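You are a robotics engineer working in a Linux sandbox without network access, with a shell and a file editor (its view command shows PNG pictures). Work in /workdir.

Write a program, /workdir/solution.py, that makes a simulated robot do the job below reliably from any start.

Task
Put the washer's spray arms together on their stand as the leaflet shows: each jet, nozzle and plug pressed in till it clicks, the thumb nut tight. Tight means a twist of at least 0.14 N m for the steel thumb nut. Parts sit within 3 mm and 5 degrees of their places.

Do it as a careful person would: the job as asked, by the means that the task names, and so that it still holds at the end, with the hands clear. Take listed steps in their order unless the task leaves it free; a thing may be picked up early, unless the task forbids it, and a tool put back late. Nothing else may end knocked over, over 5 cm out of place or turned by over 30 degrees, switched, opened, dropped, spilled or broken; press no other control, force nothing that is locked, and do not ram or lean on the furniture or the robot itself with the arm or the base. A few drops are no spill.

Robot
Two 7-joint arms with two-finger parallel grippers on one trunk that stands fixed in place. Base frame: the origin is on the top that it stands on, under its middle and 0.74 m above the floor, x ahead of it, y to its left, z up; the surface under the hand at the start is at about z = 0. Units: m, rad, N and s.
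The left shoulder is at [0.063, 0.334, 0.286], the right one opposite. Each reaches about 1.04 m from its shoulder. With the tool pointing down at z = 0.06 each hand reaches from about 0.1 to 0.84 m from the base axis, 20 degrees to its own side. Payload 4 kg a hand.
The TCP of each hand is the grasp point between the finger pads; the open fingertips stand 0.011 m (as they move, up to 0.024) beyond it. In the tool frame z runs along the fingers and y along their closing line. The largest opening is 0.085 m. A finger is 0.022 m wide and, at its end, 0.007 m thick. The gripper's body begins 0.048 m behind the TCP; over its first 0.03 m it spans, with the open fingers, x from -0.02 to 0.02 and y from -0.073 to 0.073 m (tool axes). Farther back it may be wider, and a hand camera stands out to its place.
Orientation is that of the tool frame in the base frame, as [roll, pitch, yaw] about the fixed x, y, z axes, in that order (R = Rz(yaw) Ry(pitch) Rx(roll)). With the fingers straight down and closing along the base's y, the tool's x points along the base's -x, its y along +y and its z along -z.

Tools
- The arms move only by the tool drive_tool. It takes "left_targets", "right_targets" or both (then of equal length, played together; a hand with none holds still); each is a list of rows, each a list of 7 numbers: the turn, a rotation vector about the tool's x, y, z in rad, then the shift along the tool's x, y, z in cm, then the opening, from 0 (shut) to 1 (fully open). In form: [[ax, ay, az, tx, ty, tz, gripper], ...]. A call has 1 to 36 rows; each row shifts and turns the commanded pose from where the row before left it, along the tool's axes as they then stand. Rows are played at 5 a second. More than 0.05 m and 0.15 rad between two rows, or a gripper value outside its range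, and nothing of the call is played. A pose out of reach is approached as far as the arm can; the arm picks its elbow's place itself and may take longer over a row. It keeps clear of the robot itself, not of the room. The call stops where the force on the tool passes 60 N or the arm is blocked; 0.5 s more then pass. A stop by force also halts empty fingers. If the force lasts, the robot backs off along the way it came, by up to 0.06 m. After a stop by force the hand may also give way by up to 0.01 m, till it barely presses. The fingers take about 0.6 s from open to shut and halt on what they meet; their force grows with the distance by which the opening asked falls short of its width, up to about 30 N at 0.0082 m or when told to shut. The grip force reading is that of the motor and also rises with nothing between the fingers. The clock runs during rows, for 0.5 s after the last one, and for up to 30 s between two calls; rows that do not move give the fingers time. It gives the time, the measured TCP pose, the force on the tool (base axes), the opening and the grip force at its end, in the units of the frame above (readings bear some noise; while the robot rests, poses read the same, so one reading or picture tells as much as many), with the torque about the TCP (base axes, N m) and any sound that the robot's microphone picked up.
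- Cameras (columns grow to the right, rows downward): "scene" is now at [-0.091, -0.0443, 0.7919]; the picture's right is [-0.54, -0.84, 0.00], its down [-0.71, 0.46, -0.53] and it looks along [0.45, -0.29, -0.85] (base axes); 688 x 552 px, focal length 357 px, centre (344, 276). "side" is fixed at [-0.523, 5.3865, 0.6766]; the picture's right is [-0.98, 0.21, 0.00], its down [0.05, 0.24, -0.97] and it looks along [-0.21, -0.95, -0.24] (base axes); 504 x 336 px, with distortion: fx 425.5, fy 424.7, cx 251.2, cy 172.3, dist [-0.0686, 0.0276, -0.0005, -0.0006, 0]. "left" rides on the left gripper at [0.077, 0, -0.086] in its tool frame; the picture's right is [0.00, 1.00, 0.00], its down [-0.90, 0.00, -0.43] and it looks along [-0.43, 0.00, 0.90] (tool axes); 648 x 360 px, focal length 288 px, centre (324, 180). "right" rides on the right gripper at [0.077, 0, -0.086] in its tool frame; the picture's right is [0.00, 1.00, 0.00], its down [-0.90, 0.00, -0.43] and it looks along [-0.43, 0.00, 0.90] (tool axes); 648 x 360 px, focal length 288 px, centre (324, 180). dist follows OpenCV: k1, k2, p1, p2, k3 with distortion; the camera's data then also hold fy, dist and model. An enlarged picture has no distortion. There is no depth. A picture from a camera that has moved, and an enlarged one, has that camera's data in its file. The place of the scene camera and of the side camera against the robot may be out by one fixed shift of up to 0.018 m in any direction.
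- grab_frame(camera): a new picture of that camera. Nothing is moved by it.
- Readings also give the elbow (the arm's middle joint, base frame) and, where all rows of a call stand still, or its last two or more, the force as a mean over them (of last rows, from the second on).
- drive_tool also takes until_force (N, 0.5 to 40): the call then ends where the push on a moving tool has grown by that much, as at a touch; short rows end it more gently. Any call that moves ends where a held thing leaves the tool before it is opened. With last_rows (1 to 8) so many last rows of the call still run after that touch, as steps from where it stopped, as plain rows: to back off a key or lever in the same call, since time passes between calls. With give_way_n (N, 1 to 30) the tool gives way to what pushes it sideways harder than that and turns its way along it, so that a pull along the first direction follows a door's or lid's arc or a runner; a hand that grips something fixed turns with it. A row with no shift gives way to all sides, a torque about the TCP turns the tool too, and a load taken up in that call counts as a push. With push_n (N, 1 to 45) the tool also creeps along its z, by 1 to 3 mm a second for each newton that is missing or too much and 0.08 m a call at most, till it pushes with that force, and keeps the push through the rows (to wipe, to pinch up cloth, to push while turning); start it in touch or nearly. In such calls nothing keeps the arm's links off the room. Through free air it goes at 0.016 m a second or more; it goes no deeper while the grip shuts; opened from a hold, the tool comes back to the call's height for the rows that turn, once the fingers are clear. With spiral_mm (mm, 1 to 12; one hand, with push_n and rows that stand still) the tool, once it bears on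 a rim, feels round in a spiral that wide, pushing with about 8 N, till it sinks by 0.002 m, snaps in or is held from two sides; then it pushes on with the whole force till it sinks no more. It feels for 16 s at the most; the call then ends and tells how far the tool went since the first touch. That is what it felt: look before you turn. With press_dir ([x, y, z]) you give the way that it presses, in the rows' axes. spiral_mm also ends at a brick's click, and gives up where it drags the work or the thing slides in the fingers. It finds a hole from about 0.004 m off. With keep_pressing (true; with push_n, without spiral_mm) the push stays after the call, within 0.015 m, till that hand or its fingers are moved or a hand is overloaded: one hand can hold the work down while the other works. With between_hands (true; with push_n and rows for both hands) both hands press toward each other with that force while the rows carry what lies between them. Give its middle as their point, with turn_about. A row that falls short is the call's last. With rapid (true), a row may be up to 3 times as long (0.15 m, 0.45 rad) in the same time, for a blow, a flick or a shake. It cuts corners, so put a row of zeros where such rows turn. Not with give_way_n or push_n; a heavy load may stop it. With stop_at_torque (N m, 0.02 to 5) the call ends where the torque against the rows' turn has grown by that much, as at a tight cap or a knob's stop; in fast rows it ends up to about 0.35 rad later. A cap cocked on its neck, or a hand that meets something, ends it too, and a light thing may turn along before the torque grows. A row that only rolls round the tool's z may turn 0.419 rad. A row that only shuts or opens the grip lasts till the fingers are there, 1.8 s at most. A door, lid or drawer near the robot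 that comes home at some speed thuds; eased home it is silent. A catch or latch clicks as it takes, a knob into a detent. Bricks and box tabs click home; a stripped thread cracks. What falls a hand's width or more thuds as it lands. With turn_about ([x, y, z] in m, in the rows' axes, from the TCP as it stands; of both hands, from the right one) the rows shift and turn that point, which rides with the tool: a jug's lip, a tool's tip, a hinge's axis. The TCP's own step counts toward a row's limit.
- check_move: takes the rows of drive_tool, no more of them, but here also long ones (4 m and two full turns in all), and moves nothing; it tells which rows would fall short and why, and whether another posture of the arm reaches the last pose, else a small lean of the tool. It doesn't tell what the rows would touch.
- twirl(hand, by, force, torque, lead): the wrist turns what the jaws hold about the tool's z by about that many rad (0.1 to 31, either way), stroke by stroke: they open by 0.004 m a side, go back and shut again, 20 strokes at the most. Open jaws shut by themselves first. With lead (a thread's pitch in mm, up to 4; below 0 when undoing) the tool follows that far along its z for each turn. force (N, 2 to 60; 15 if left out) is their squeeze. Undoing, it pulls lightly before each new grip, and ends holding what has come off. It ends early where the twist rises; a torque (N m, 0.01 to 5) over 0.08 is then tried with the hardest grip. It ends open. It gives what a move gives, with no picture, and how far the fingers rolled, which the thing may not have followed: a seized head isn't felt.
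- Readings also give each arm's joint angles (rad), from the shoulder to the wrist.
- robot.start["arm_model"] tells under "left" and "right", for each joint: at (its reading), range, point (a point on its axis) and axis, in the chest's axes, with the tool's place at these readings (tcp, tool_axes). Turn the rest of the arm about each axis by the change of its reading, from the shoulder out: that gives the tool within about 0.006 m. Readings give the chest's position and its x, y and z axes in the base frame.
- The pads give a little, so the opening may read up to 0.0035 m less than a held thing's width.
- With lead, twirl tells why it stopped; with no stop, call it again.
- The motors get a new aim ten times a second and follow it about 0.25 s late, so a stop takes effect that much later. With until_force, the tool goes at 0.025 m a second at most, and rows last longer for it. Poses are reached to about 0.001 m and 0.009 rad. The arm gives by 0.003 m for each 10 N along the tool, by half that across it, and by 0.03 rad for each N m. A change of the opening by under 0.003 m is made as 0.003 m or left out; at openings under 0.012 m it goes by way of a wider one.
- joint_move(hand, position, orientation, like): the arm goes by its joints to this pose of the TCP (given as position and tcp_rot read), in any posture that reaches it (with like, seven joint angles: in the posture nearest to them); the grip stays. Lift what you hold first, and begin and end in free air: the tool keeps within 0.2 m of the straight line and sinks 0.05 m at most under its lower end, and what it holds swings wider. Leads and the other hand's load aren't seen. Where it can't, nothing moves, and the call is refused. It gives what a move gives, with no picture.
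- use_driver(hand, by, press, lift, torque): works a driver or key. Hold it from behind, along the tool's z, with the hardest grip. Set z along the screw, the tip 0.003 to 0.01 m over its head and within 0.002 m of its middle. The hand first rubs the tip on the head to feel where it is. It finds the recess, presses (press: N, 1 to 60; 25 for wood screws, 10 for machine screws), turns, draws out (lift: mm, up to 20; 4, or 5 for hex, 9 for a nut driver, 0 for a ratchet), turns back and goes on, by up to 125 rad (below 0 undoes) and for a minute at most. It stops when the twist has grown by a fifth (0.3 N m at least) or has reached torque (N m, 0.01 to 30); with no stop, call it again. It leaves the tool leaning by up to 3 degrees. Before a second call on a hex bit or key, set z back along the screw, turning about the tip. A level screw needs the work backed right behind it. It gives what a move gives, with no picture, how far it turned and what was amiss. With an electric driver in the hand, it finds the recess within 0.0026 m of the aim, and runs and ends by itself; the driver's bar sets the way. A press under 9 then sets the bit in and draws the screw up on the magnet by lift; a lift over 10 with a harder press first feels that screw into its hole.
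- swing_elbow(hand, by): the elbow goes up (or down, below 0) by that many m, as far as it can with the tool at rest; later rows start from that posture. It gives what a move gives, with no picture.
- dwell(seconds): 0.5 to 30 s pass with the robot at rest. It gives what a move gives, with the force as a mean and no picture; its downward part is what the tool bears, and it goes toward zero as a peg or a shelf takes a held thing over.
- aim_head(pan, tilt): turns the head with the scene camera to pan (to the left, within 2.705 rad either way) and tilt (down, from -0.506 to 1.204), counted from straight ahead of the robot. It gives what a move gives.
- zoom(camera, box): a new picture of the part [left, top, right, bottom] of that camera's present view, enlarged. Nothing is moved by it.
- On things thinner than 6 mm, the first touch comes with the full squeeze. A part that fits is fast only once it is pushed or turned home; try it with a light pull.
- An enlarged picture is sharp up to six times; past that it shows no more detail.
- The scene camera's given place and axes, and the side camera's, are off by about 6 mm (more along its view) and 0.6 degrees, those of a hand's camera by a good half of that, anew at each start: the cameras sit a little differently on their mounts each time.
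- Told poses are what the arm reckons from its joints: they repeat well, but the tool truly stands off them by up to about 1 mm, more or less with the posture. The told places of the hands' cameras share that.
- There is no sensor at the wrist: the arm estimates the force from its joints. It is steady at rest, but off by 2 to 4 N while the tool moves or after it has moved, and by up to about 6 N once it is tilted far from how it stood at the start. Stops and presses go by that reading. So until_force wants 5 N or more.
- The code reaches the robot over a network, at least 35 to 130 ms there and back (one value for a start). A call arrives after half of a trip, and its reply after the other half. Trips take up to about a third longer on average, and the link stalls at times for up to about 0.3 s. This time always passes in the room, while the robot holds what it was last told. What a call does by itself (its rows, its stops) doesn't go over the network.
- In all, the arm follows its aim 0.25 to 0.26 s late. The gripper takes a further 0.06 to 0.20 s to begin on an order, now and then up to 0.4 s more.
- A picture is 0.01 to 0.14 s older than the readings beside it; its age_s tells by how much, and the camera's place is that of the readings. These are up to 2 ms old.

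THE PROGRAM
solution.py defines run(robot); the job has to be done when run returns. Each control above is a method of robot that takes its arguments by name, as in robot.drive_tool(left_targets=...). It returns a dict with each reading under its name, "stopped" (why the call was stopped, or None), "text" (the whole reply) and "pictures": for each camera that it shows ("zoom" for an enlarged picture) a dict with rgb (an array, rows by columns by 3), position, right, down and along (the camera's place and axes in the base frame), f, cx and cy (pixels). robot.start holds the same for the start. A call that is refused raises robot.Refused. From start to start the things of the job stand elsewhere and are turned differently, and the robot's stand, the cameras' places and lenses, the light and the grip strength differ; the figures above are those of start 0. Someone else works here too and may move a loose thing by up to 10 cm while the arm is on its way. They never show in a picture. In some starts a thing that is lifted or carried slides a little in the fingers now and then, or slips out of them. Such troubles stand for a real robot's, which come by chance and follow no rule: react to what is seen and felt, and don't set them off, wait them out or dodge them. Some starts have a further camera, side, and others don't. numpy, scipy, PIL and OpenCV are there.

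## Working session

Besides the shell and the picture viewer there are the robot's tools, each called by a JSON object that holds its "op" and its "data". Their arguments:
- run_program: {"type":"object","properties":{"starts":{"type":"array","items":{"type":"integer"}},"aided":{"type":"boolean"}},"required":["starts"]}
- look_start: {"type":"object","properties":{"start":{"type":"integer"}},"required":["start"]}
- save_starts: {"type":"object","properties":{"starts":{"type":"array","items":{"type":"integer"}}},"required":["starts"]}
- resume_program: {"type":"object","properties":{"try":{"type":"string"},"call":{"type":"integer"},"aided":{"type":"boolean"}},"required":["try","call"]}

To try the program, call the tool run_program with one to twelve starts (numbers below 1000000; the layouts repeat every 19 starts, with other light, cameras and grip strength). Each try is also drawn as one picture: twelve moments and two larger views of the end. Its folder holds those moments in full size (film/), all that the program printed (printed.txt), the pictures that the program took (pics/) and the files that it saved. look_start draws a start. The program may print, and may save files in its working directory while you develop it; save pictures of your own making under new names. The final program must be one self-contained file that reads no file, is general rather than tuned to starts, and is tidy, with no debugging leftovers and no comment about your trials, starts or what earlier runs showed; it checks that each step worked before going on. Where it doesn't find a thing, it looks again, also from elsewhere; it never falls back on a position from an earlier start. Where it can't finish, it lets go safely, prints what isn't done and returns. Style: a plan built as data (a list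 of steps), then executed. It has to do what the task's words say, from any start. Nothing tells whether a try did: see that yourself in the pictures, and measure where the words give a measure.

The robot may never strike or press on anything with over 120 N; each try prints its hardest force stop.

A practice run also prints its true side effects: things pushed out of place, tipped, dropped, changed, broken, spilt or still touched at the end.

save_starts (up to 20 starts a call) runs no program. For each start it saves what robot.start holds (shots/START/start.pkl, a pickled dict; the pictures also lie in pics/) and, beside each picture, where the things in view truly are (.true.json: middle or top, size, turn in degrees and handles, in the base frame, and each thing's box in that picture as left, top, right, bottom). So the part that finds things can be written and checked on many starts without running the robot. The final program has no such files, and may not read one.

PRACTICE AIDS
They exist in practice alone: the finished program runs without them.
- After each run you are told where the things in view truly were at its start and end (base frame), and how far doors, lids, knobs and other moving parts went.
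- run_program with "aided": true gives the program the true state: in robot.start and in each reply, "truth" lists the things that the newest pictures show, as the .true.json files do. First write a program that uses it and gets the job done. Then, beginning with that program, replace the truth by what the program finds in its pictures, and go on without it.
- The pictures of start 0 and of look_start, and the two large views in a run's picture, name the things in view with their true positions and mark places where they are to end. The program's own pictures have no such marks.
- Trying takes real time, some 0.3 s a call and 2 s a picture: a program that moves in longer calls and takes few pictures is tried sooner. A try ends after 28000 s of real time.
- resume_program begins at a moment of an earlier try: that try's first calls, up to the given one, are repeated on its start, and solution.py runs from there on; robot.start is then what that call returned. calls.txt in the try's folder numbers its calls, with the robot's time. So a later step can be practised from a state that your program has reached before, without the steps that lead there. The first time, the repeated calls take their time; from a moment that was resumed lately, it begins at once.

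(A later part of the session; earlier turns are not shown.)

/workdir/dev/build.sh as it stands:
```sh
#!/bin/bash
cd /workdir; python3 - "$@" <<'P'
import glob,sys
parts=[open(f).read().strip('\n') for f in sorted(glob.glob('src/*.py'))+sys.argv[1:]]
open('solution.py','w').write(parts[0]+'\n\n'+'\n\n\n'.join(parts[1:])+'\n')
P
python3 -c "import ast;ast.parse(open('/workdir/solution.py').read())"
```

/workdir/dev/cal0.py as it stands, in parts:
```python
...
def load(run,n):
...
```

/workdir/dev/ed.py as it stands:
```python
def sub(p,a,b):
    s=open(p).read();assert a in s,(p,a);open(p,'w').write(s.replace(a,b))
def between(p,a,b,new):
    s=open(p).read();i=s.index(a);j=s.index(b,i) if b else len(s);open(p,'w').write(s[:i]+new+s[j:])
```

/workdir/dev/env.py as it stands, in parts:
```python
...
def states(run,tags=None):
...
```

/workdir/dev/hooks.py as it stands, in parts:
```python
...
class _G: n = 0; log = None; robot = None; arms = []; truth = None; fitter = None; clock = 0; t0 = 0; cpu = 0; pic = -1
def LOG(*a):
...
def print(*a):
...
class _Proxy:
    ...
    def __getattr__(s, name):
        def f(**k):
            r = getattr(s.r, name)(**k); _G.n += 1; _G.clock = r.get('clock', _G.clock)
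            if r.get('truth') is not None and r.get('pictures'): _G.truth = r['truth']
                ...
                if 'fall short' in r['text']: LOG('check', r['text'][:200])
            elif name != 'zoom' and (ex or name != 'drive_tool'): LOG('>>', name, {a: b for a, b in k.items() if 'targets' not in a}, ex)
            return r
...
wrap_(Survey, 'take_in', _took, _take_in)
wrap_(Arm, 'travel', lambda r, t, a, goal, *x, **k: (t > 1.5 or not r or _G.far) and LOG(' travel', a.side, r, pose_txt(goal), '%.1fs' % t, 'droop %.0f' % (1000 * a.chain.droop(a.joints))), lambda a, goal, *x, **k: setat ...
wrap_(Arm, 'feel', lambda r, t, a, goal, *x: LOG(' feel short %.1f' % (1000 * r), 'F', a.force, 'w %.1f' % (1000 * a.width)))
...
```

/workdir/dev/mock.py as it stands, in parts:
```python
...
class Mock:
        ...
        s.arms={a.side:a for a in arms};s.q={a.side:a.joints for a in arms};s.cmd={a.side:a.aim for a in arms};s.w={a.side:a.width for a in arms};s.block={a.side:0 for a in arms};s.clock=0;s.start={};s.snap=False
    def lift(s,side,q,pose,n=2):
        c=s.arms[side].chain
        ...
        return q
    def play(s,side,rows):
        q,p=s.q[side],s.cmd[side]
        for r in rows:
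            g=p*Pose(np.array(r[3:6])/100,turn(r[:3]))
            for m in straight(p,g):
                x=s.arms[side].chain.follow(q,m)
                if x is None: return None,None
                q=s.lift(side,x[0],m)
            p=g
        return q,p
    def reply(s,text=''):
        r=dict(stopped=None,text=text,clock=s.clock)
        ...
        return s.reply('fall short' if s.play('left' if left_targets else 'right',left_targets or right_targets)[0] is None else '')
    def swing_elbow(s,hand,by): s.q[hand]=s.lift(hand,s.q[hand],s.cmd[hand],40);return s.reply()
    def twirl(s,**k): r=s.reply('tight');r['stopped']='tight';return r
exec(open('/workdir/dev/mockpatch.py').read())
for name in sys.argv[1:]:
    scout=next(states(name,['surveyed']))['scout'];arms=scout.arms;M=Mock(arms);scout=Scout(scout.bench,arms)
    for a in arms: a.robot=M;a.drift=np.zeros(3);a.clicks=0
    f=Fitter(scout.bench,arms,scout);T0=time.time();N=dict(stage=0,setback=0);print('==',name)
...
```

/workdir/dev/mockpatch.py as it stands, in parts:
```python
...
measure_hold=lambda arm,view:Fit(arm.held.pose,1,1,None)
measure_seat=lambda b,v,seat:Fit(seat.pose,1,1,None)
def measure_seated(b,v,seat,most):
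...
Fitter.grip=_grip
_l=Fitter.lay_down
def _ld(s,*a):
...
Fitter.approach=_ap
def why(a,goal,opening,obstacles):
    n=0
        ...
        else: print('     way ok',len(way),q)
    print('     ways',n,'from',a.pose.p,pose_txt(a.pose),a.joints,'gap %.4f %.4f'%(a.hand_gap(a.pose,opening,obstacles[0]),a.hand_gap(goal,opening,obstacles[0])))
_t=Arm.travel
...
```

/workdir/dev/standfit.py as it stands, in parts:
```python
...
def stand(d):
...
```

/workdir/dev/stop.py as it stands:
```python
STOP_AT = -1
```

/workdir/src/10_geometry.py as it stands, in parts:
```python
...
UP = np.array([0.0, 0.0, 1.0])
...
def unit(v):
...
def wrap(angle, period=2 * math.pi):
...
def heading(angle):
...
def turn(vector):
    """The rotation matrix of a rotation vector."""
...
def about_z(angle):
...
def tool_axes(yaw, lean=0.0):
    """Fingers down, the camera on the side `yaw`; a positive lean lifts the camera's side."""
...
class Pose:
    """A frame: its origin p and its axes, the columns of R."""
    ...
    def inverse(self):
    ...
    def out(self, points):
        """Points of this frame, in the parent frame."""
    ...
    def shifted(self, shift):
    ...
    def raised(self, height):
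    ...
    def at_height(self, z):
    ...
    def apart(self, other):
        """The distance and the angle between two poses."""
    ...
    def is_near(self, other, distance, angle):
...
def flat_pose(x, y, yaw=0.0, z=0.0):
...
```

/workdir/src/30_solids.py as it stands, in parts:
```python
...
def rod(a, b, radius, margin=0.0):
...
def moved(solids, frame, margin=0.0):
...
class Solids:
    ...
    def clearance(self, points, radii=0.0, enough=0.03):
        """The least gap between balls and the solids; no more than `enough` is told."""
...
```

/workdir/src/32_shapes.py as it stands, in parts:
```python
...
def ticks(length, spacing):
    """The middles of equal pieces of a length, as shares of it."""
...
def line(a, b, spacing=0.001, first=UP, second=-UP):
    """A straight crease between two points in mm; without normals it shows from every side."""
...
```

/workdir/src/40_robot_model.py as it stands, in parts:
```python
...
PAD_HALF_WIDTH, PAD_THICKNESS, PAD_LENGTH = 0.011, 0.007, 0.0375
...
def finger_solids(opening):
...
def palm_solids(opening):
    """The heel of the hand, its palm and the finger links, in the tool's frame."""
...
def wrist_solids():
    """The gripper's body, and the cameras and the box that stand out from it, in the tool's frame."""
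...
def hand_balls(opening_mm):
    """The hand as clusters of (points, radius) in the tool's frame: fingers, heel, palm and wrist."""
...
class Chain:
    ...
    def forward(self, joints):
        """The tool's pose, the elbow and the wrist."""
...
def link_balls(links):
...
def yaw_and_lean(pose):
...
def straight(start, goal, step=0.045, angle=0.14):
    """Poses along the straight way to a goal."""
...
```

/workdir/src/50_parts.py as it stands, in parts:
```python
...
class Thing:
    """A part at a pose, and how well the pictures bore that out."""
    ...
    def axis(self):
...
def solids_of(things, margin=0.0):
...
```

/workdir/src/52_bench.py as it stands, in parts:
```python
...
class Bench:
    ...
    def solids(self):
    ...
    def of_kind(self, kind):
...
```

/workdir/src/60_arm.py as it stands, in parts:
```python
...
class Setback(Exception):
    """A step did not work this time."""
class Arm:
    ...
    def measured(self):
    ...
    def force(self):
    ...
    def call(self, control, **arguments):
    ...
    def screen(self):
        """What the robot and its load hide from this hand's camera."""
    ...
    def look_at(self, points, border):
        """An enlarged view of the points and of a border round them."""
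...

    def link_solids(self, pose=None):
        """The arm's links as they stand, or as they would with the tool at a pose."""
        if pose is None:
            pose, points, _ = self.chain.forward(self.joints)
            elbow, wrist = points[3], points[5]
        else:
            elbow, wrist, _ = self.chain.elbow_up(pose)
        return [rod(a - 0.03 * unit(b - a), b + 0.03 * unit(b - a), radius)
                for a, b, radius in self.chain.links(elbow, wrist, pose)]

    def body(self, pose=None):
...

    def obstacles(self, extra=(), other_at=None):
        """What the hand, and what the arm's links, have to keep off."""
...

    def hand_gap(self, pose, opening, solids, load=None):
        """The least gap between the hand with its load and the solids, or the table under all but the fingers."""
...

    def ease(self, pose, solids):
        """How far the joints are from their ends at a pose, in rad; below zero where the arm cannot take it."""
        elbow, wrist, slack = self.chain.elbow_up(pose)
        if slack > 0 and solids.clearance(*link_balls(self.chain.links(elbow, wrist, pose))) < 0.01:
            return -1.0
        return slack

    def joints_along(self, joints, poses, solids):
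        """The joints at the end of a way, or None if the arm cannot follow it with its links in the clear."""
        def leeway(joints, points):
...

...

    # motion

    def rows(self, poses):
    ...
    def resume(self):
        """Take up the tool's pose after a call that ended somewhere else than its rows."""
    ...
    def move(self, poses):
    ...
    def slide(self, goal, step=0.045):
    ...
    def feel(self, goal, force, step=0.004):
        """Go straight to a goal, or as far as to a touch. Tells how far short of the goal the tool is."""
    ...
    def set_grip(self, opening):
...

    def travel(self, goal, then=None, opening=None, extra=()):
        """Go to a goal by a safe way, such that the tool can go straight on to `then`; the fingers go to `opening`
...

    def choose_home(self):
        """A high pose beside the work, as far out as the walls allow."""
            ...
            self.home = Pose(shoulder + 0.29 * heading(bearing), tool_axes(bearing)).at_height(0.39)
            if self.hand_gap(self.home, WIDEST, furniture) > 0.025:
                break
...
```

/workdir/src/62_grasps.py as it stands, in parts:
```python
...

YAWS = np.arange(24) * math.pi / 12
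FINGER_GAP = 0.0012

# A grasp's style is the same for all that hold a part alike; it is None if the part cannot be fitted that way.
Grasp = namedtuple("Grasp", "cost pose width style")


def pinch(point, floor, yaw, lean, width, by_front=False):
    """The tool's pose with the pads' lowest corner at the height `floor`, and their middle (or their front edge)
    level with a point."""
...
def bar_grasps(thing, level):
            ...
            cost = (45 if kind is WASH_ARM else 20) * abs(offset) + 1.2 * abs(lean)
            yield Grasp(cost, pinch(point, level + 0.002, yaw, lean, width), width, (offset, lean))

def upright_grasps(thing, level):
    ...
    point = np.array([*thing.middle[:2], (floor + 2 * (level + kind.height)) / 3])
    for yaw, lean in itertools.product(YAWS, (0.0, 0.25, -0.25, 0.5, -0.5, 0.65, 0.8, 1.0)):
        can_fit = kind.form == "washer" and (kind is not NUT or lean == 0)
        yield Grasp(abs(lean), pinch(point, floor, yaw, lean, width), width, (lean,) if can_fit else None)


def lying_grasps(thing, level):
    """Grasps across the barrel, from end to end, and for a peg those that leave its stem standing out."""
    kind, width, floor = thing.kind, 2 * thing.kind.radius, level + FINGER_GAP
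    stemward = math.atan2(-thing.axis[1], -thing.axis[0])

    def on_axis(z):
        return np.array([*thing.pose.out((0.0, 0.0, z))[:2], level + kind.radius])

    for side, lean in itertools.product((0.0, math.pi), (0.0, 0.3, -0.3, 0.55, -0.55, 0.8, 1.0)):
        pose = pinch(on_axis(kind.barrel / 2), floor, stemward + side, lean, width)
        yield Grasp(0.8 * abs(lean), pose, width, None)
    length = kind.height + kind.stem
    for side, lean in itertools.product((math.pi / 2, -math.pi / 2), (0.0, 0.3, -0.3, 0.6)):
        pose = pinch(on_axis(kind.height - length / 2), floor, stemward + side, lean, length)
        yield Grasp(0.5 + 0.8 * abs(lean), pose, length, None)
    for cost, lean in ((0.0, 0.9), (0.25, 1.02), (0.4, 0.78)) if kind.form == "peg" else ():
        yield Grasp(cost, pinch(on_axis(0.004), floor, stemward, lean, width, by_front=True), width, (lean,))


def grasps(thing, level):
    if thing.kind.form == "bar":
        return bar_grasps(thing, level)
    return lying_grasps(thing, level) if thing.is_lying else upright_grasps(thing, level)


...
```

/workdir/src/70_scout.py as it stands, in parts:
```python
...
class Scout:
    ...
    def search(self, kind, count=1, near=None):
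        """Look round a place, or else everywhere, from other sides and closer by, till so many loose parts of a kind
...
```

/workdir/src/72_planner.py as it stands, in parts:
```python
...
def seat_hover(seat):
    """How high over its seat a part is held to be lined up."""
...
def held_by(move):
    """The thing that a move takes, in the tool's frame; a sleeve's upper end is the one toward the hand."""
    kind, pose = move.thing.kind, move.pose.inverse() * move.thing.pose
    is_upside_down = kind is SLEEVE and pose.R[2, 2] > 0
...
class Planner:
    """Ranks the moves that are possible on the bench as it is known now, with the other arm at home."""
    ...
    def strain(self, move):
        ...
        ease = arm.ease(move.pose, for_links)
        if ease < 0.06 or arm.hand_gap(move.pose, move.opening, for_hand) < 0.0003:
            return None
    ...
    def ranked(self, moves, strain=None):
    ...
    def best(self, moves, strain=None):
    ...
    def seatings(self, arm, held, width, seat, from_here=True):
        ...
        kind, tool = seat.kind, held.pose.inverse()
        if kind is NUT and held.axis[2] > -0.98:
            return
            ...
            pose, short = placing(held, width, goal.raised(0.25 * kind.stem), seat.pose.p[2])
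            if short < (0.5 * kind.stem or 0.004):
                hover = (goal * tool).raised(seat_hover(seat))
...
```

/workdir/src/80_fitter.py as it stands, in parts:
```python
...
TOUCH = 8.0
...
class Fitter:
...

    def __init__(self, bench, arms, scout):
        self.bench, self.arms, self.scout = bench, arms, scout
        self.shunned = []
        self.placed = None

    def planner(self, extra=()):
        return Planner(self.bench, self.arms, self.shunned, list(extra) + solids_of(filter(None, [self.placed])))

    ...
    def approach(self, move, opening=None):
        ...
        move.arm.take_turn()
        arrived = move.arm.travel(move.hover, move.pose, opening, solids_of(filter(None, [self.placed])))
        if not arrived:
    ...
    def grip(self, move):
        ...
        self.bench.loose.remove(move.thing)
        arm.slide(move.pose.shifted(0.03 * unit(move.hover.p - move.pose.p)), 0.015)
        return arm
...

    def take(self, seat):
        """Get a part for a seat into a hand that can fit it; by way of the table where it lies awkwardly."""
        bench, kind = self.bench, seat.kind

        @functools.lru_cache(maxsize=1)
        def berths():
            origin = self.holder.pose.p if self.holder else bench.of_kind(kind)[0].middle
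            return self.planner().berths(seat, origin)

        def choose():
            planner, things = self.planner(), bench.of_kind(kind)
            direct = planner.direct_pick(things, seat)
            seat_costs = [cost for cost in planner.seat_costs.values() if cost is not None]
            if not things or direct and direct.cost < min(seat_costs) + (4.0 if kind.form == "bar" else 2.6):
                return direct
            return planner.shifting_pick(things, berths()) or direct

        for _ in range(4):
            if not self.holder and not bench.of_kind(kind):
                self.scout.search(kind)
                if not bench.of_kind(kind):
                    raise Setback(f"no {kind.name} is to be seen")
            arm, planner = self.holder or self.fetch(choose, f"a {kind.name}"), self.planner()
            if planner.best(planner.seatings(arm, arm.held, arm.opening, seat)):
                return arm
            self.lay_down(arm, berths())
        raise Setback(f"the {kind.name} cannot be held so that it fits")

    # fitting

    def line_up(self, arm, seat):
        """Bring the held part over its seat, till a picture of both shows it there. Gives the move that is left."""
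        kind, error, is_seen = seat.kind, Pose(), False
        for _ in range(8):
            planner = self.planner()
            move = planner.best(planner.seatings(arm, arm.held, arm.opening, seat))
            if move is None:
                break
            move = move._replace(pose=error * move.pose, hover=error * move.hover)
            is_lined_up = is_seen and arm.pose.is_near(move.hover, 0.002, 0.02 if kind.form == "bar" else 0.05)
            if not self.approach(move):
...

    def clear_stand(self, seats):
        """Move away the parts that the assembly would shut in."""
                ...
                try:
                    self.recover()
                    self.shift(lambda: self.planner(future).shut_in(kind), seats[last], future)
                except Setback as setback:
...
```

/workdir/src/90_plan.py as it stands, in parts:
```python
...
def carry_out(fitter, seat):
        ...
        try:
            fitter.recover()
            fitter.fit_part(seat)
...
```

```bash
cd /workdir; python3 - <<'P'
exec(open('dev/ed.py').read())
p='src/60_arm.py'
between(p,"    def link_solids(","    def obstacles(",'''    def link_solids(self, pose=None):
        """The arm's links as they stand, or as they would with the tool at a pose."""
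        links = self.chain.links(self.joints if pose is None else self.chain.posture(pose))[1]
        return [rod(a - 0.03 * unit(b - a), b + 0.03 * unit(b - a), radius) for a, b, radius in links]

    def body(self, pose=None):
        hand = finger_solids(self.width) + palm_solids(self.width) + wrist_solids()
        return moved(hand, pose or self.pose) + self.link_solids(pose)

''')
between(p,"    def hand_gap(","    # motion",'''    def ease(self, pose, solids):
        """How far the joints are from their ends at a pose, in rad; below zero where the arm cannot take it."""
        joints = self.chain.posture(pose)
        slack = self.chain.slack(joints)
        if slack > 0 and solids.clearance(*link_balls(self.chain.links(joints)[1])) < 0.012:
            return -1.0
        return slack

''')
between(p,"    def travel(","    def choose_home(",'''    def swing(self, joints):
        """Go to a posture with all joints turning evenly, in pieces that keep the tool near a straight line."""
        start = self.joints
        pieces = max(1, math.ceil(np.abs((joints - start) * (1.0, 1.0, 1.0, 0.8, 0.4, 0.5, 0.1)).max()))
        for share in np.arange(1, pieces + 1) / pieces:
            like = start + share * (joints - start)
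            yield like

    def travel(self, goal, opening=None, extra=()):
        """Go to a goal by a safe way, with the fingers at `opening`. False if there is no such way."""
        if opening is not None and self.opening > opening:
            self.set_grip(opening)
        router = Router(self.chain, self.opening, self.held, *self.obstacles(extra))
        if router.is_straight(self.joints, self.pose, goal):
            self.slide(goal)
        elif not any(self.swing(way) for way in itertools.islice(router.ways(self.joints, self.pose, goal), 1)):
            return False
        if opening is not None and self.grip < opening:
            self.set_grip(opening)
        return True

    def can_slide(self, goal):
        reply = self.call("check_move", **{f"{self.side}_targets": self.rows(straight(self.pose, goal))})
        return "fall short" not in reply["text"]

''')
between(p,"    def swing(","    def travel(",'''    def swing(self, way):
        """Go by the joints from stop to stop. Tells whether the robot took all of them."""
        for pose, joints in way:
            aim = pose.shifted(-self.drift)
            try:
                reply = self.call("joint_move", hand=self.side, position=aim.p.tolist(), like=joints.tolist(),
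                                  orientation=Rotation.from_matrix(aim.R).as_euler("xyz").tolist())
            except self.robot.Refused:
                return False
            self.aim = aim
            if reply["stopped"]:
                self.resume()
                raise Setback(f"the {self.side} arm was stopped: {reply['stopped']}")
        return True

''')
sub(p,"self.hand_gap(self.home","hand_gap(self.home")
open('src/42_router.py','w').write('''# ---------------------------------------------------------------- finding a way for an arm

WAY_GAP, WAY_HEIGHT = 0.012, 0.05


def hand_gap(pose, opening, solids, load=None):
    """The least gap between the hand with its load and the solids, or the table under all but the fingers."""
    clusters = hand_balls(round(opening * 1000)) + ([] if load is None else [(load.points, 0.0)])
    gap = min(pose.out(points)[:, 2].min() - radius for points, radius in clusters[1:])
    for points, radius in clusters:
        if gap < 0:
            break
        gap = min(gap, solids.clearance(pose.out(points), radius))
    return gap


class Router:
    """Finds ways, as stops between which all joints turn evenly, on which arm, hand and load keep in the clear."""

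    def __init__(self, chain, opening, load, for_hand, for_links):
        self.chain, self.opening, self.load, self.for_hand, self.for_links = chain, opening, load, for_hand, for_links
        self.lowest = np.vstack([hand_balls(round(opening * 1000))[0][0]] + ([load.points] if load else []))

    def gap(self, pose):
        return hand_gap(pose, self.opening, self.for_hand, self.load)

    def room(self, joints):
        """The tool's pose in a posture; and the gaps round the hand, under it and round the links."""
        tool, links = self.chain.links(joints)
        return tool, np.array([self.gap(tool), tool.out(self.lowest)[:, 2].min(),
                               self.for_links.clearance(*link_balls(links))])

    def is_straight(self, joints, start, goal):
        """Whether the tool may simply go straight to a goal close by."""
        posture = self.chain.posture(goal)
        if posture is None or np.abs(posture - joints).max() > 0.6 or not start.is_near(goal, 0.06, 0.6):
            return False
        least = min(0.004, self.gap(start) - 0.0005, self.gap(goal) - 0.0005)
        return all(self.gap(pose) >= least for pose in straight(start, goal, 0.006, 0.04))

    def is_free(self, first, last):
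        """Whether there is room between two postures: near them as much as they have, and more farther on."""
        tools = [self.chain.forward(first + share * (last - first))[0] for share in np.linspace(0, 1, 5)]
        length = sum(np.dot(a.apart(b), (1.0, 0.2)) for a, b in zip(tools, tools[1:]))
        ends = [self.room(first), self.room(last)]
        shares = (1 - np.cos(math.pi * ticks(length + 0.05, 0.014))) / 2
        for share in itertools.chain(*(shares[k::4] for k in (2, 0, 1, 3))):
            tool, gaps = self.room(first + share * (last - first))
            needs = [room - 0.001 + np.linalg.norm(tool.p - end.p) * np.array([0.06, 0.3, 0.0]) for end, room in ends]
            if np.any(gaps < np.min(needs + [(WAY_GAP, WAY_HEIGHT, WAY_GAP)], axis=0)):
                return False
        return True

    def stops(self, poses):
        """Those of the poses at which the arm may stop on its way, each with its posture."""
        postures = [(pose, self.chain.posture(pose)) for pose in poses]
        return [(pose, joints) for pose, joints in postures
                if self.chain.slack(joints) > 0 and self.room(joints)[1].min() > 0.003]

    def stops_over(self, pose):
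        inward = unit(self.chain.shoulder - pose.p) * (1.0, 1.0, 0.0)
        return self.stops([pose.raised(height) for height in (0.035, 0.08, 0.14, 0.22)]
                          + [pose.shifted(-0.08 * pose.R[:, 2]), pose.shifted(0.1 * UP + 0.08 * inward)])

    def stops_between(self, first, last):
        """Stops with the fingers down, high over the bench."""
        poses = []
        for share, roll_share, (radius, height) in itertools.product(
                (0.0, 0.5, 1.0), (0.0, 1.0), ((0.45, 0.22), (0.3, 0.3), (0.45, 0.38))):
            bearing = self.chain.sense * (first[0] + share * (last[0] - first[0]))
            roll = self.chain.sense * (first[6] + roll_share * (last[6] - first[6]))
            poses.append(Pose(self.chain.shoulder + radius * heading(bearing), tool_axes(bearing + roll)).at_height(height))
        return self.stops(poses)

    def ways(self, joints, start, goal):
        """Ways from a posture, in which the tool is at `start`, to a goal; the quickest first."""
        first, last = (start, joints), (goal, self.chain.posture(goal))
        if last[1] is None or self.gap(goal) < 0:
            return
        choices = [[[]] + [[stop] for stop in stops] for stops in (
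            self.stops_over(start), self.stops_between(joints, last[1]), self.stops_over(goal))]
        ways = [list(zip([first, *up, *across, *down], [*up, *across, *down, last]))
                for up, across, down in itertools.product(*choices)]
        verdicts = {}
        for way in sorted(ways, key=lambda legs: sum(0.3 + np.abs(b[1] - a[1]).max() for a, b in legs)):
            for a, b in sorted(way, key=lambda leg: verdicts.get((leg[0][0], leg[1][0]), 0.5)):
                if (a[0], b[0]) not in verdicts:
                    verdicts[a[0], b[0]] = self.is_free(a[1], b[1])
                if not verdicts[a[0], b[0]]:
                    break
            else:
                yield [stop for a, b in way for stop in self.pieces(a[1], b[1]) + [b]]

    def pieces(self, first, last):
        """Stops that part a long swing, so that the tool never strays far from a straight line."""
        for count in itertools.count(1):
            postures = np.linspace(first, last, 2 * count + 1)
            tools = [self.chain.forward(joints)[0] for joints in postures]
            strays = np.array([b.p - (a.p + c.p) / 2 for a, b, c in zip(tools[::2], tools[1::2], tools[2::2])])
            if np.linalg.norm(strays, axis=1).max() < 0.15 and strays[:, 2].min() > -0.035:
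                return list(zip(tools, postures))[2:-1:2]
''')
for p in('src/70_scout.py','src/72_planner.py'): sub(p,'arm.hand_gap(','hand_gap(')
p='src/80_fitter.py'
sub(p,"arrived = move.arm.travel(move.hover, move.pose, opening, solids_of(filter(None, [self.placed])))","arrived = move.arm.travel(move.hover, opening, solids_of(filter(None, [self.placed])))\n        arrived = arrived and move.arm.can_slide(move.pose)")
p='dev/mock.py'
between(p,"    def lift(","    def reply(",'''    def play(s,side,rows):
        p=s.cmd[side];c=s.arms[side].chain
        for r in rows:
            p=p*Pose(np.array(r[3:6])/100,turn(r[:3]));q=c.posture(p)
            if c.slack(q)<-.2: return None,None
        return q,p
    def joint_move(s,hand,position,orientation,like):
        s.clock+=.8+2.85*abs(s.q[hand]-like).max();s.q[hand]=np.array(like);s.cmd[hand]=Pose(position,Rotation.from_euler('xyz',orientation).as_matrix());return s.reply()
''')
between(p,"    def swing_elbow","    def twirl","")
sub(p,"for a in arms: a.robot=M;","for a in arms: a.chain.sense=np.sign(a.chain.axes[0,2]);a.chain.shoulder=np.array([*a.chain.points[0,:2],a.chain.points[1,2]]);a.robot=M;")
between('dev/mockpatch.py',"def why(",None,"")
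sub('dev/hooks.py',", 'droop %.0f' % (1000 * a.chain.droop(a.joints))","")
sub('dev/hooks.py',"elif name != 'zoom' and (ex or name != 'drive_tool')","elif name != 'zoom' and (ex or name not in ('drive_tool', 'joint_move'))")
sub('dev/hooks.py',"            r = getattr(s.r, name)(**k); _G.n += 1;","""            try: r = getattr(s.r, name)(**k)
            except s.Refused as e: LOG('REFUSED', name, e); raise
            _G.n += 1;""")
P
export OPENBLAS_NUM_THREADS=1; (V=1 timeout 550 python3 dev/mock.py 019_start8 > /tmp/m8.txt 2>&1 &) ; V=1 timeout 500 python3 dev/mock.py 019_start0 2>&1 | cut -c1-170 | tail -70; sleep 5; grep -v "^    seat" /tmp/m8.txt | cut -c1-170 | tail -40
```

```text
== 019_start0
  grip blue jet right [-0.025  0.071] yaw 73 lean -17 None cost 1.45 t 9
    laid at [ 0.05 -0.24] t 10
  grip red nozzle right [-0.013 -0.173] yaw -67 lean -17 None cost 0.24 t 18
    laid at [ 0.09 -0.2 ] t 18
  grip red nozzle right [0.045 0.029] yaw 101 lean -32 None cost 0.77 t 28
    laid at [ 0.01 -0.2 ] t 28
  grip bearing ring right [-0.008  0.458] yaw 60 lean -29 (-0.5,) cost 1.11 t 35
    seat [0. 0.] yaw 60 lean -29 cost 0.61 depth 0.0
  grip wash arm right [-0.035  0.211] yaw 12 lean -23 (0.01, -0.4) cost 0.93 t 36
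    seat [0. 0.] yaw -90 lean -23 cost 0.00 depth 0.0
  grip blue jet right [ 0.05 -0.24] yaw -120 lean 52 (0.9,) cost 0.00 t 37
    seat [0.    0.055] yaw 0 lean -38 cost 0.00 depth 5.2
  grip blue jet right [0.139 0.342] yaw -55 lean 52 (0.9,) cost 0.00 t 39
    seat [-0.    -0.055] yaw -60 lean -38 cost 0.00 depth 5.2
  grip blue jet left [0.098 0.34 ] yaw -152 lean 45 (0.78,) cost 0.48 t 43
    seat [-0.    0.09] yaw 60 lean -45 cost 0.00 depth 4.7
  grip blue jet left [0.137 0.477] yaw 78 lean 0 None cost 0.00 t 51
    laid at [0.13 0.28] t 51
  grip blue jet right [0.13 0.28] yaw -90 lean 52 (0.9,) cost 0.00 t 53
    seat [ 0.   -0.09] yaw -90 lean -38 cost 0.00 depth 5.2
  grip orange jet left [-0.22   0.325] yaw -37 lean -17 None cost 0.24 t 60
    laid at [-0.07  0.2 ] t 61
  grip orange jet left [-0.07  0.2 ] yaw -120 lean 52 (0.9,) cost 0.00 t 61
    seat [0.    0.122] yaw 45 lean -38 cost 0.00 depth 5.2
  grip orange jet left [-0.17   0.099] yaw 26 lean -17 None cost 0.75 t 68
    laid at [-0.11  0.2 ] t 68
  grip orange jet right [-0.11  0.2 ] yaw 90 lean 52 (0.9,) cost 1.00 t 70
    seat [-0.    -0.122] yaw 75 lean -38 cost 0.00 depth 5.2
  grip black end plug right [0.198 0.343] yaw 74 lean 52 (0.9,) cost 0.30 t 71
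    seat [-0.     0.154] yaw 60 lean -38 cost 0.00 depth 5.5
  grip black end plug right [0.204 0.219] yaw -23 lean 45 (0.78,) cost 1.40 t 73
    seat [ 0.    -0.154] yaw -90 lean -45 cost 0.00 depth 5.1
  grip spacer sleeve right [ 0.128 -0.037] yaw -90 lean -14 (-0.25,) cost 0.50 t 75
    seat [0. 0.] yaw -90 lean -14 cost 0.00 depth 0.0
  grip rinse arm right [-0.244 -0.048] yaw -129 lean -23 (0.0, -0.4) cost 1.44 t 78
    seat [0. 0.] yaw -0 lean -23 cost 0.00 depth 0.0
  grip red nozzle right [ 0.01 -0.2 ] yaw 60 lean 52 (0.9,) cost 0.00 t 78
    seat [0.058 0.   ] yaw 45 lean -38 cost 0.00 depth 2.9
  grip red nozzle right [ 0.09 -0.2 ] yaw 60 lean 52 (0.9,) cost 0.00 t 79
    seat [-0.058 -0.   ] yaw 30 lean -38 cost 0.00 depth 2.9
  grip red nozzle right [-0.172 -0.378] yaw -79 lean 0 None cost 0.00 t 87
    seat [0.106 0.   ] yaw -105 lean 90 cost 0.58 depth 2.4
  grip red nozzle right [-0.074 -0.167] yaw -102 lean -17 None cost 0.24 t 95
    laid at [ 0.05 -0.2 ] t 96
  grip red nozzle right [ 0.05 -0.2 ] yaw -120 lean 52 (0.9,) cost 0.04 t 96
    seat [-0.106 -0.   ] yaw -90 lean -38 cost 0.00 depth 2.9
  grip brass bush right [ 0.023 -0.429] yaw -60 lean 0 (0.0,) cost 0.14 t 98
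    seat [0. 0.] yaw -60 lean -0 cost 0.14 depth 0.0
  grip thumb nut right [ 0.23  -0.365] yaw -60 lean 14 None cost 0.26 t 105
    laid at [ 0.13 -0.32] t 105
  grip thumb nut right [ 0.13 -0.32] yaw -105 lean 0 (0.0,) cost 0.04 t 105
    seat [0. 0.] yaw -105 lean 0 cost 0.04 depth -0.0
The spray arms are put together.
== 019_start0 fitted 18 {'stage': 8, 'setback': 0} clock 748 cpu 106
== 019_start8
  grip bearing ring right [0.149 0.063] yaw -60 lean 37 (0.65,) cost 0.65 t 2
  grip wash arm left [-0.248  0.102] yaw -84 lean -11 (0.02, -0.2) cost 2.72 t 7
  grip blue jet left [0.106 0.185] yaw -138 lean 17 None cost 0.24 t 15
    laid at [0.09 0.24] t 16
  grip blue jet left [0.09 0.24] yaw 90 lean 52 (0.9,) cost 0.21 t 16
  grip blue jet right [-0.075  0.26 ] yaw -20 lean 0 None cost 0.00 t 27
    laid at [0.09 0.2 ] t 27
  grip blue jet right [0.09 0.2 ] yaw -30 lean 52 (0.9,) cost 0.00 t 28
  grip blue jet right [-0.012  0.219] yaw -3 lean 17 None cost 0.24 t 37
    laid at [0.09 0.2 ] t 37
  grip blue jet right [0.09 0.2 ] yaw -30 lean 52 (0.9,) cost 0.00 t 38
  grip blue jet right [-0.141  0.484] yaw 126 lean 46 None cost 0.74 t 49
    laid at [0.05 0.24] t 49
  grip blue jet left [0.05 0.24] yaw -60 lean 52 (0.9,) cost 0.92 t 50
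  grip orange jet left [0.217 0.409] yaw -123 lean 0 None cost 0.00 t 59
    laid at [0.09 0.2 ] t 59
  grip orange jet left [0.09 0.2 ] yaw -120 lean 52 (0.9,) cost 0.15 t 60
there is no way to take a orange jet
there is no way to take a orange jet
there is no way to take a orange jet
there is no way to take a orange jet
there is no way to take a orange jet
Not done: orange jet, black end plug, black end plug, spacer sleeve, rinse arm, red nozzle, red nozzle, red nozzle, red nozzle, brass bush, thumb nut
== 019_start8 fitted 7 {'stage': 5, 'setback': 0} clock 363 cpu 104
```

```bash
cd /workdir; cat > /tmp/t.py <<'P'
exec(open('/workdir/dev/env.py').read())
sc=next(states('019_start8',['surveyed']))['scout'];b=sc.bench;arms=sc.arms
for a in arms: a.chain.sense=np.sign(a.chain.axes[0,2]);a.chain.shoulder=np.array([*a.chain.points[0,:2],a.chain.points[1,2]])
print(b.stand.p,[a.chain.shoulder for a in arms])
for t in b.loose: print(t.kind.name,t.middle,t.axis)
P=Planner(b,arms,[])
for t in b.of_kind(ORANGE_JET):
    for m in itertools.islice(P.ranked(P.picks(t,False)),6): print(t.middle,m.arm.side,np.degrees(yaw_and_lean(m.pose)),m.cost,m.grasp.width)
P
python3 /tmp/t.py
```

```text
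[0.374 0.001 0.   ] [array([0.06 , 0.33 , 0.286]), array([ 0.06 , -0.33 ,  0.286])]
rinse arm [ 0.285 -0.173  0.008] [-0.     0.002  1.   ]
bearing ring [0.523 0.063 0.005] [-0.001  0.002  1.   ]
blue jet [0.362 0.22  0.008] [-0.999  0.045 -0.001]
blue jet [0.48  0.185 0.008] [-0.748 -0.664 -0.002]
red nozzle [ 0.548 -0.15   0.006] [-0.487  0.873  0.001]
red nozzle [ 0.49  -0.157  0.006] [0.157 0.988 0.001]
spacer sleeve [ 0.404 -0.293  0.011] [-0.002 -0.001  1.   ]
thumb nut [ 0.484 -0.287  0.007] [ 0. -0.  1.]
red nozzle [ 0.46  -0.348  0.007] [-0.807 -0.59   0.001]
red nozzle [ 0.516 -0.229  0.006] [-0.216  0.976  0.001]
wash arm [0.126 0.103 0.009] [ 0.    -0.001  1.   ]
orange jet [0.142 0.359 0.008] [-0.879 -0.476 -0.002]
blue jet [0.233 0.485 0.008] [-0.593  0.805 -0.001]
black end plug [0.512 0.322 0.008] [ 0.613 -0.79   0.   ]
black end plug [0.309 0.512 0.008] [0.716 0.698 0.001]
orange jet [0.591 0.409 0.008] [ 0.54   0.842 -0.   ]
blue jet [0.299 0.261 0.008] [-0.941  0.337  0.004]
brass bush [ 0.3   -0.497  0.004] [0. 0. 1.]
[0.591 0.409 0.008] left [57.331  0.   ] 0.6698144714462948 0.01684
[0.591 0.409 0.008] left [-122.669    0.   ] 0.8721105541051072 0.01684
[0.591 0.409 0.008] left [ 57.331 -17.189] 0.9469092524788214 0.01684
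[0.591 0.409 0.008] left [-122.669   17.189] 1.1122798859934153 0.01684
[0.591 0.409 0.008] left [ 57.331 -31.513] 1.201219189336558 0.01684
[0.591 0.409 0.008] left [147.331   0.   ] 1.3035360417019148 0.025099999999999997
```

```bash
cd /workdir; python3 - <<'P'
exec(open('dev/ed.py').read())
p='src/62_grasps.py'
between(p,"YAWS =","def pinch",'''YAWS = np.arange(24) * math.pi / 12
FINGER_GAP = 0.0012

# `lie` is the part's pose once the fingers have closed and drawn it straight. A grasp's style is the same for all
# that hold a part alike; it is None if the part cannot be fitted that way.
Grasp = namedtuple("Grasp", "cost pose width lie style", defaults=(None,))


''')
sub(p,"width), width, (offset, lean))","width), width, thing.pose, (offset, lean))")
sub(p,"yield Grasp(abs(lean), pinch(point, floor, yaw, lean, width), width, (lean,) if can_fit else None)","yield Grasp(abs(lean), pinch(point, floor, yaw, lean, width), width, thing.pose, (lean,) if can_fit else None)")
sub(p,"(0.0, 0.25, -0.25, 0.5, -0.5, 0.65, 0.8, 1.0)","(0.0, 0.25, -0.25, 0.5, -0.5, 0.65, -0.68, 0.8, 1.0)")
between(p,"def lying_grasps","def grasps(",'''def lying_grasps(thing, level):
    """Grasps across the barrel, also a little askew, from end to end, and those that leave a stem standing out."""
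    kind, width, floor = thing.kind, 2 * thing.kind.radius, level + FINGER_GAP
    stemward = math.atan2(-thing.axis[1], -thing.axis[0])

    def on_axis(z):
        return np.array([*thing.pose.out((0.0, 0.0, z))[:2], level + kind.radius])

    centre = Pose(on_axis(kind.barrel / 2))
    for side, skew, lean in itertools.product((0.0, math.pi), (0.0, 0.2, -0.2, 0.38, -0.38),
                                              (0.0, 0.3, -0.3, 0.55, -0.55, -0.68, 0.8, 1.0)):
        lie = centre * flat_pose(0, 0, skew) * centre.inverse() * thing.pose
        yield Grasp(0.8 * abs(lean) + 3 * abs(skew), pinch(centre.p, floor, stemward + side + skew, lean, width), width, lie)
    length = kind.height + kind.stem
    for side, lean in itertools.product((math.pi / 2, -math.pi / 2), (0.0, 0.3, -0.3, 0.6, -0.6, 0.8, 1.0)):
        pose = pinch(on_axis(kind.height - length / 2), floor, stemward + side, lean, length)
        yield Grasp(0.7 + 0.8 * abs(lean), pose, length, thing.pose)
    for cost, lean in ((0.0, 0.9), (0.25, 1.02), (0.5, 0.78)) if kind.form == "peg" else ():
        overhang = (2 * PAD_HALF_WIDTH * math.sin(lean) + FINGER_GAP - kind.radius) / math.tan(lean)
        front = on_axis(float(np.clip(overhang + 0.0055 - kind.stem, 0.004, 0.005)))
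        yield Grasp(cost, pinch(front, floor, stemward, lean, width, by_front=True), width, thing.pose, (lean,))


''')
p='src/72_planner.py'
sub(p,"move.pose.inverse() * move.thing.pose","move.pose.inverse() * move.grasp.lie")
sub(p,"if short < (0.5 * kind.stem or 0.004):","if short < (0.75 * kind.stem - 0.003 if kind.form == \"peg\" else 0.004):")
p='src/80_fitter.py'
between(p,"    def __init__","    def planner",'''    def __init__(self, bench, arms, scout):
        self.bench, self.arms, self.scout = bench, arms, scout
        self.shunned = []
        self.placed = None
        self.clicks_before = 0

''')
sub(p,"        arm.slide(move.pose.shifted(0.03 * unit","        arm.slide(arm.pose.shifted(0.03 * unit")
between(p,"    def take(","    def clear_stand",'''    def take(self, seat):
        """Get a part for a seat into a hand that can fit it; by way of the table where it lies awkwardly."""
        bench, kind = self.bench, seat.kind

        @functools.lru_cache(maxsize=1)
        def berths():
            return self.planner().berths(seat, self.holder.pose.p if self.holder else bench.of_kind(kind)[0].middle)

        def choose():
            planner, things = self.planner(), bench.of_kind(kind)
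            direct = planner.direct_pick(things, seat)
            least = min((cost for cost in planner.seat_costs.values() if cost is not None), default=0.0)
            if not things or direct and direct.cost < least + (4.0 if kind.form == "bar" else 2.6):
                return direct
            return planner.shifting_pick(things, berths()) or direct

        for _ in range(4):
            if not bench.of_kind(kind):
                self.scout.search(kind)
            if not bench.of_kind(kind):
                raise Setback(f"no {kind.name} is to be seen")
            arm, planner = self.fetch(choose, f"the {kind.name}"), self.planner()
            if planner.best(planner.seatings(arm, arm.held, arm.opening, seat)):
                return arm
            self.lay_down(arm, berths())
        raise Setback(f"the {kind.name} cannot be held so that it fits")

    # fitting

    def line_up(self, arm, seat):
        """Bring the held part over its seat, till a picture of both shows it there. Gives the move that is left."""
        kind, error, is_seen = seat.kind, Pose(), False
        for _ in range(8):
            planner = self.planner()
            move = planner.best(planner.seatings(arm, arm.held, arm.opening, seat))
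            if move is None:
                break
            move = move._replace(pose=error * move.pose, hover=error * move.hover)
            is_lined_up = is_seen and arm.pose.is_near(move.hover, 0.002, 0.02 if kind.form == "bar" else 0.05)
            if not self.approach(move):
                continue
            if is_lined_up:
                return move
            mouth = seat.pose.p + UP * (0.0 if kind.form == "peg" else seat_hover(seat) - 0.04)
            view = arm.look_at(np.vstack([arm.pose.out(arm.held.points), mouth]), 0.009)
            hold = measure_hold(arm, view)
            if hold.support > 0.3:
                arm.held = Thing(kind, hold.pose)
            view.screen = arm.screen()
            shown = measure_seat(self.bench, view, seat)
            if shown.support > 0.25:
                turned = about_z(wrap(shown.pose.yaw - seat.pose.yaw) * (kind.form == "bar"))
                error = Pose(shown.pose.p, turned) * Pose(-seat.pose.p)
            is_seen = hold.support > 0.3 and shown.support > 0.25
            if not is_seen:
                self.shunned.append(move)
        raise Setback(f"the {kind.name} could not be lined up")

    def lower(self, arm, seat):
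        """Bring the held part down into its hole or on the spindle. Gives the move and the height over the seat."""
        kind = seat.kind
        for _ in range(3):
            move = self.line_up(arm, seat)
            if kind.form == "peg":
                arm.feel(move.pose, 11.0, 0.002)
            else:
                arm.slide(move.hover.raised(-0.015))
                arm.feel(move.pose, TOUCH + 2 * (kind is not NUT), 0.002 if kind is NUT else 0.005)
            height = seat_hover(seat) + arm.measured().p[2] + arm.drift[2] - move.hover.p[2]
            if height < (kind.stem - 0.002 if kind.form == "peg" else 0.0135 if kind is NUT else 0.005):
                return move, height
            arm.slide(move.hover)
        self.shunned.append(move)
        raise Setback(f"the {kind.name} does not go in")

    def put(self, arm, seat):
        """Leave the held part in its hole or on the spindle."""
        move, height = self.lower(arm, seat)
        self.placed, self.clicks_before, arm.held = Thing(seat.kind, seat.pose.raised(max(height, 0.0))), self.clicks, None
        if seat.kind is NUT:
            self.tighten(arm)
        arm.set_grip(move.opening)
        arm.slide(move.hover if seat.kind.form != "peg" else arm.pose.raised(0.025))

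    def tighten(self, arm):
        for _ in range(6):
            reply = arm.call("twirl", hand=arm.side, by=31.0, force=20.0, torque=NUT_TORQUE, lead=NUT_PITCH)
            arm.resume()
            if reply["stopped"]:
                break

    def gauge(self, arm, seat):
        """Look at the placed part; gives its pose as it shows, and how high it stands over its seat."""
        most = seat.kind.stem + 0.002 if seat.kind.form == "peg" else 0.016
        view = arm.look_at(np.vstack([seat.points, seat.points + most * UP]), 0.01)
        result, height = measure_seated(self.bench, view, seat, most)
        if result.support * min(1.0, result.seen / 0.3) < 0.35:
            self.placed = None
            raise Setback(f"the {seat.kind.name} is not in its place")
        self.placed = Thing(seat.kind, seat.pose.raised(max(height, 0.0)))
        return result.pose, height

    def press(self, seat):
        """Press the placed peg with the shut fingers till it clicks."""
        def choose():
            planner = self.planner()
            return planner.best(planner.presses(self.placed))

        move = self.reach(choose, f"press the {seat.kind.name}")
        arm, expected = move.arm, self.placed.pose.p
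        shown, height = self.gauge(arm, seat)
        touch = move.pose.shifted(shown.p - expected).raised(-0.002)
        arm.slide(touch.raised(0.003))
        rest = arm.force[2]
        for depth in height + np.arange(0.004, 0.016, 0.0015):
            arm.slide(touch.raised(-depth), 0.002)
            if self.clicks > self.clicks_before or arm.force[2] - rest > 36:
                break
        arm.slide(touch.raised(0.026))
        return arm

    @property
    def clicks(self):
        return sum(arm.clicks for arm in self.arms)

    def fit_part(self, seat):
        kind = seat.kind
        if self.placed is None:
            self.put(self.take(seat), seat)
        arm = self.press(seat) if kind.form == "peg" else min(self.arms, key=lambda one: one.pose.apart(seat.pose)[0])
        if self.gauge(arm, seat)[1] > 0.002 or kind.form == "peg" and self.clicks == self.clicks_before:
            raise Setback(f"the {kind.name} is not home")
        self.placed, self.shunned = None, []
        self.bench.fitted.append(seat)

    def recover(self, seat):
        """Empty the hands after a setback."""
        arm = self.holder
        if arm is None:
            return
        arm.set_grip(0.0)
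        if arm.width > 0.003:
            self.lay_down(arm, self.planner().berths(seat, arm.pose.p))
        else:
            place, arm.held = arm.pose.p, None
            print(f"the {seat.kind.name} has slipped from the fingers")
            self.scout.search(seat.kind, len(self.bench.of_kind(seat.kind)) + 1, place)

''')
sub(p,"                    self.recover()\n","                    self.recover(seats[last])\n")
sub('src/90_plan.py',"fitter.recover()","fitter.recover(seat)")
sub('dev/mockpatch.py',"_l=Fitter","_l=Fitter")
P
echo "STOP_AT = 5" > dev/stop.py; dev/build.sh dev/hooks.py dev/stop.py
export OPENBLAS_NUM_THREADS=1; V=1 timeout 550 python3 dev/mock.py 019_start8 | grep -v "^    seat" | cut -c1-170 | tail -28
```

```text
  grip blue jet right [-0.012  0.219] yaw -3 lean 17 None cost 0.24 t 26
    laid at [0.09 0.2 ] t 26
  grip blue jet right [0.09 0.2 ] yaw -30 lean 52 (0.9,) cost 0.00 t 26
  grip blue jet right [-0.141  0.484] yaw 126 lean 46 None cost 0.74 t 36
    laid at [0.05 0.24] t 36
  grip blue jet left [0.05 0.24] yaw -60 lean 52 (0.9,) cost 0.92 t 37
  grip orange jet left [0.217 0.409] yaw -123 lean 0 None cost 0.00 t 44
    laid at [0.09 0.2 ] t 45
  grip orange jet left [0.09 0.2 ] yaw -120 lean 52 (0.9,) cost 0.15 t 45
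  grip orange jet left [-0.232  0.358] yaw 28 lean -39 None cost 1.28 t 54
    laid at [-0.15 -0.  ] t 55
  grip orange jet right [-0.15 -0.  ] yaw -90 lean 52 (0.9,) cost 0.90 t 56
  grip black end plug left [-0.065  0.511] yaw 44 lean -17 None cost 0.24 t 62
  grip black end plug left [0.139 0.321] yaw -52 lean -17 None cost 0.24 t 70
    laid at [0.09 0.2 ] t 70
  grip black end plug left [0.09 0.2 ] yaw 120 lean 52 (0.9,) cost 0.41 t 70
  grip spacer sleeve left [ 0.031 -0.294] yaw -120 lean 14 (0.25,) cost 0.25 t 72
  grip rinse arm left [-0.088 -0.174] yaw 160 lean 0 (0.0, 0.0) cost 0.01 t 72
  grip red nozzle left [ 0.143 -0.23 ] yaw -78 lean 52 (0.9,) cost 0.38 t 73
  grip red nozzle left [ 0.117 -0.157] yaw -99 lean 45 (0.78,) cost 0.69 t 74
  grip red nozzle right [ 0.175 -0.15 ] yaw -61 lean 45 (0.78,) cost 0.50 t 75
  grip red nozzle right [ 0.087 -0.348] yaw 36 lean -17 None cost 0.24 t 84
    laid at [ 0.09 -0.2 ] t 84
  grip red nozzle left [ 0.09 -0.2 ] yaw 30 lean 52 (0.9,) cost 0.00 t 85
  grip brass bush left [-0.073 -0.498] yaw 75 lean -39 (-0.68,) cost 0.68 t 86
  grip thumb nut right [ 0.11  -0.287] yaw -30 lean 0 (0.0,) cost 0.54 t 87
The spray arms are put together.
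== 019_start8 fitted 18 {'stage': 8, 'setback': 0} clock 783 cpu 87
```

```bash
cd /workdir; python3 - <<'P'
exec(open('dev/ed.py').read())
sub('src/72_planner.py',"if kind is NUT and held.axis[2] > -0.98:","if held.axis[2] > (-0.98 if kind is NUT else -0.5):")
P
echo "STOP_AT = 4" > dev/stop.py; dev/build.sh dev/hooks.py dev/stop.py
```

```text
(no output)
```

{"op": "run_program", "data": {"starts": [0], "aided": true}}

```text
start 0: the program ran to its end; ended at 319 s after 119 calls; force stops 0; side effects: none; picture: runs/021_start0/film.png
truly, at the start (base frame, m): bearing ring middle [0.367, 0.009, 0.005], turned -168.0 degrees; wide wash arm middle [0.34, -0.239, 0.012], turned 12.0 degrees; spacer sleeve middle [0.504, -0.488, 0.011], turned 62.0 degrees; narrow rinse arm middle [0.13, -0.498, 0.008], turned 141.0 degrees; brass bush middle [0.397, -0.88, 0.004], turned -20.0 degrees; steel thumb nut middle [0.605, -0.815, 0.008], turned 159.0 degrees; red rinse nozzle middle [0.3, -0.622, 0.007], turned -102.0 degrees; red rinse nozzle middle [0.419, -0.417, 0.013], turned 101.0 degrees; red rinse nozzle middle [0.364, -0.627, 0.007], turned -66.0 degrees; red rinse nozzle middle [0.202, -0.824, 0.007], turned 100.0 degrees; blue wash jet middle [0.469, -0.112, 0.009], turned -151.0 degrees; blue wash jet middle [0.355, -0.381, 0.015], turned -18.0 degrees; blue wash jet middle [0.511, 0.023, 0.009], turned -102.0 degrees; blue wash jet middle [0.517, -0.112, 0.009], turned -55.0 degrees; orange wash jet middle [0.158, -0.127, 0.009], turned -36.0 degrees; orange wash jet middle [0.202, -0.346, 0.009], turned 114.0 degrees
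truly, at the end (base frame, m): bearing ring middle [0.367, 0.009, 0.005], turned -168.0 degrees; wide wash arm middle [0.34, -0.239, 0.012], turned 12.0 degrees; spacer sleeve middle [0.504, -0.488, 0.011], turned 62.0 degrees; narrow rinse arm middle [0.13, -0.498, 0.008], turned 141.0 degrees; steel thumb nut middle [0.605, -0.815, 0.008], turned 159.0 degrees; red rinse nozzle middle [0.3, -0.622, 0.007], turned -102.0 degrees; red rinse nozzle middle [0.382, -0.644, 0.007], turned 151.0 degrees; red rinse nozzle middle [0.463, -0.644, 0.007], turned 150.0 degrees; blue wash jet middle [0.469, -0.112, 0.009], turned -151.0 degrees; blue wash jet middle [0.419, -0.692, 0.009], turned 150.0 degrees; blue wash jet middle [0.511, 0.023, 0.009], turned -102.0 degrees; blue wash jet middle [0.517, -0.112, 0.009], turned -55.0 degrees; orange wash jet middle [0.158, -0.127, 0.009], turned -36.0 degrees; orange wash jet middle [0.202, -0.346, 0.009], turned 114.0 degrees; black end plug middle [0.575, -0.102, 0.009], turned 74.0 degrees; black end plug middle [0.583, -0.233, 0.009], turned -23.0 degrees
#55 counts [1, 1, 1, 1, 1, 1, 2, 2, 4, 4] 2
#117 there is no way to take the bearing ring
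#117 there is no way to take the bearing ring
#117 there is no way to take the bearing ring
#117 there is no way to take the bearing ring
#117 there is no way to take the bearing ring
#119 Not done: bearing ring, wash arm, blue jet, blue jet, blue jet, blue jet, orange jet, orange jet, black end plug, black end plug, spacer sleeve, rinse arm, red nozzle, red nozzle, red nozzle, red nozzle, brass bush, thumb nut
```

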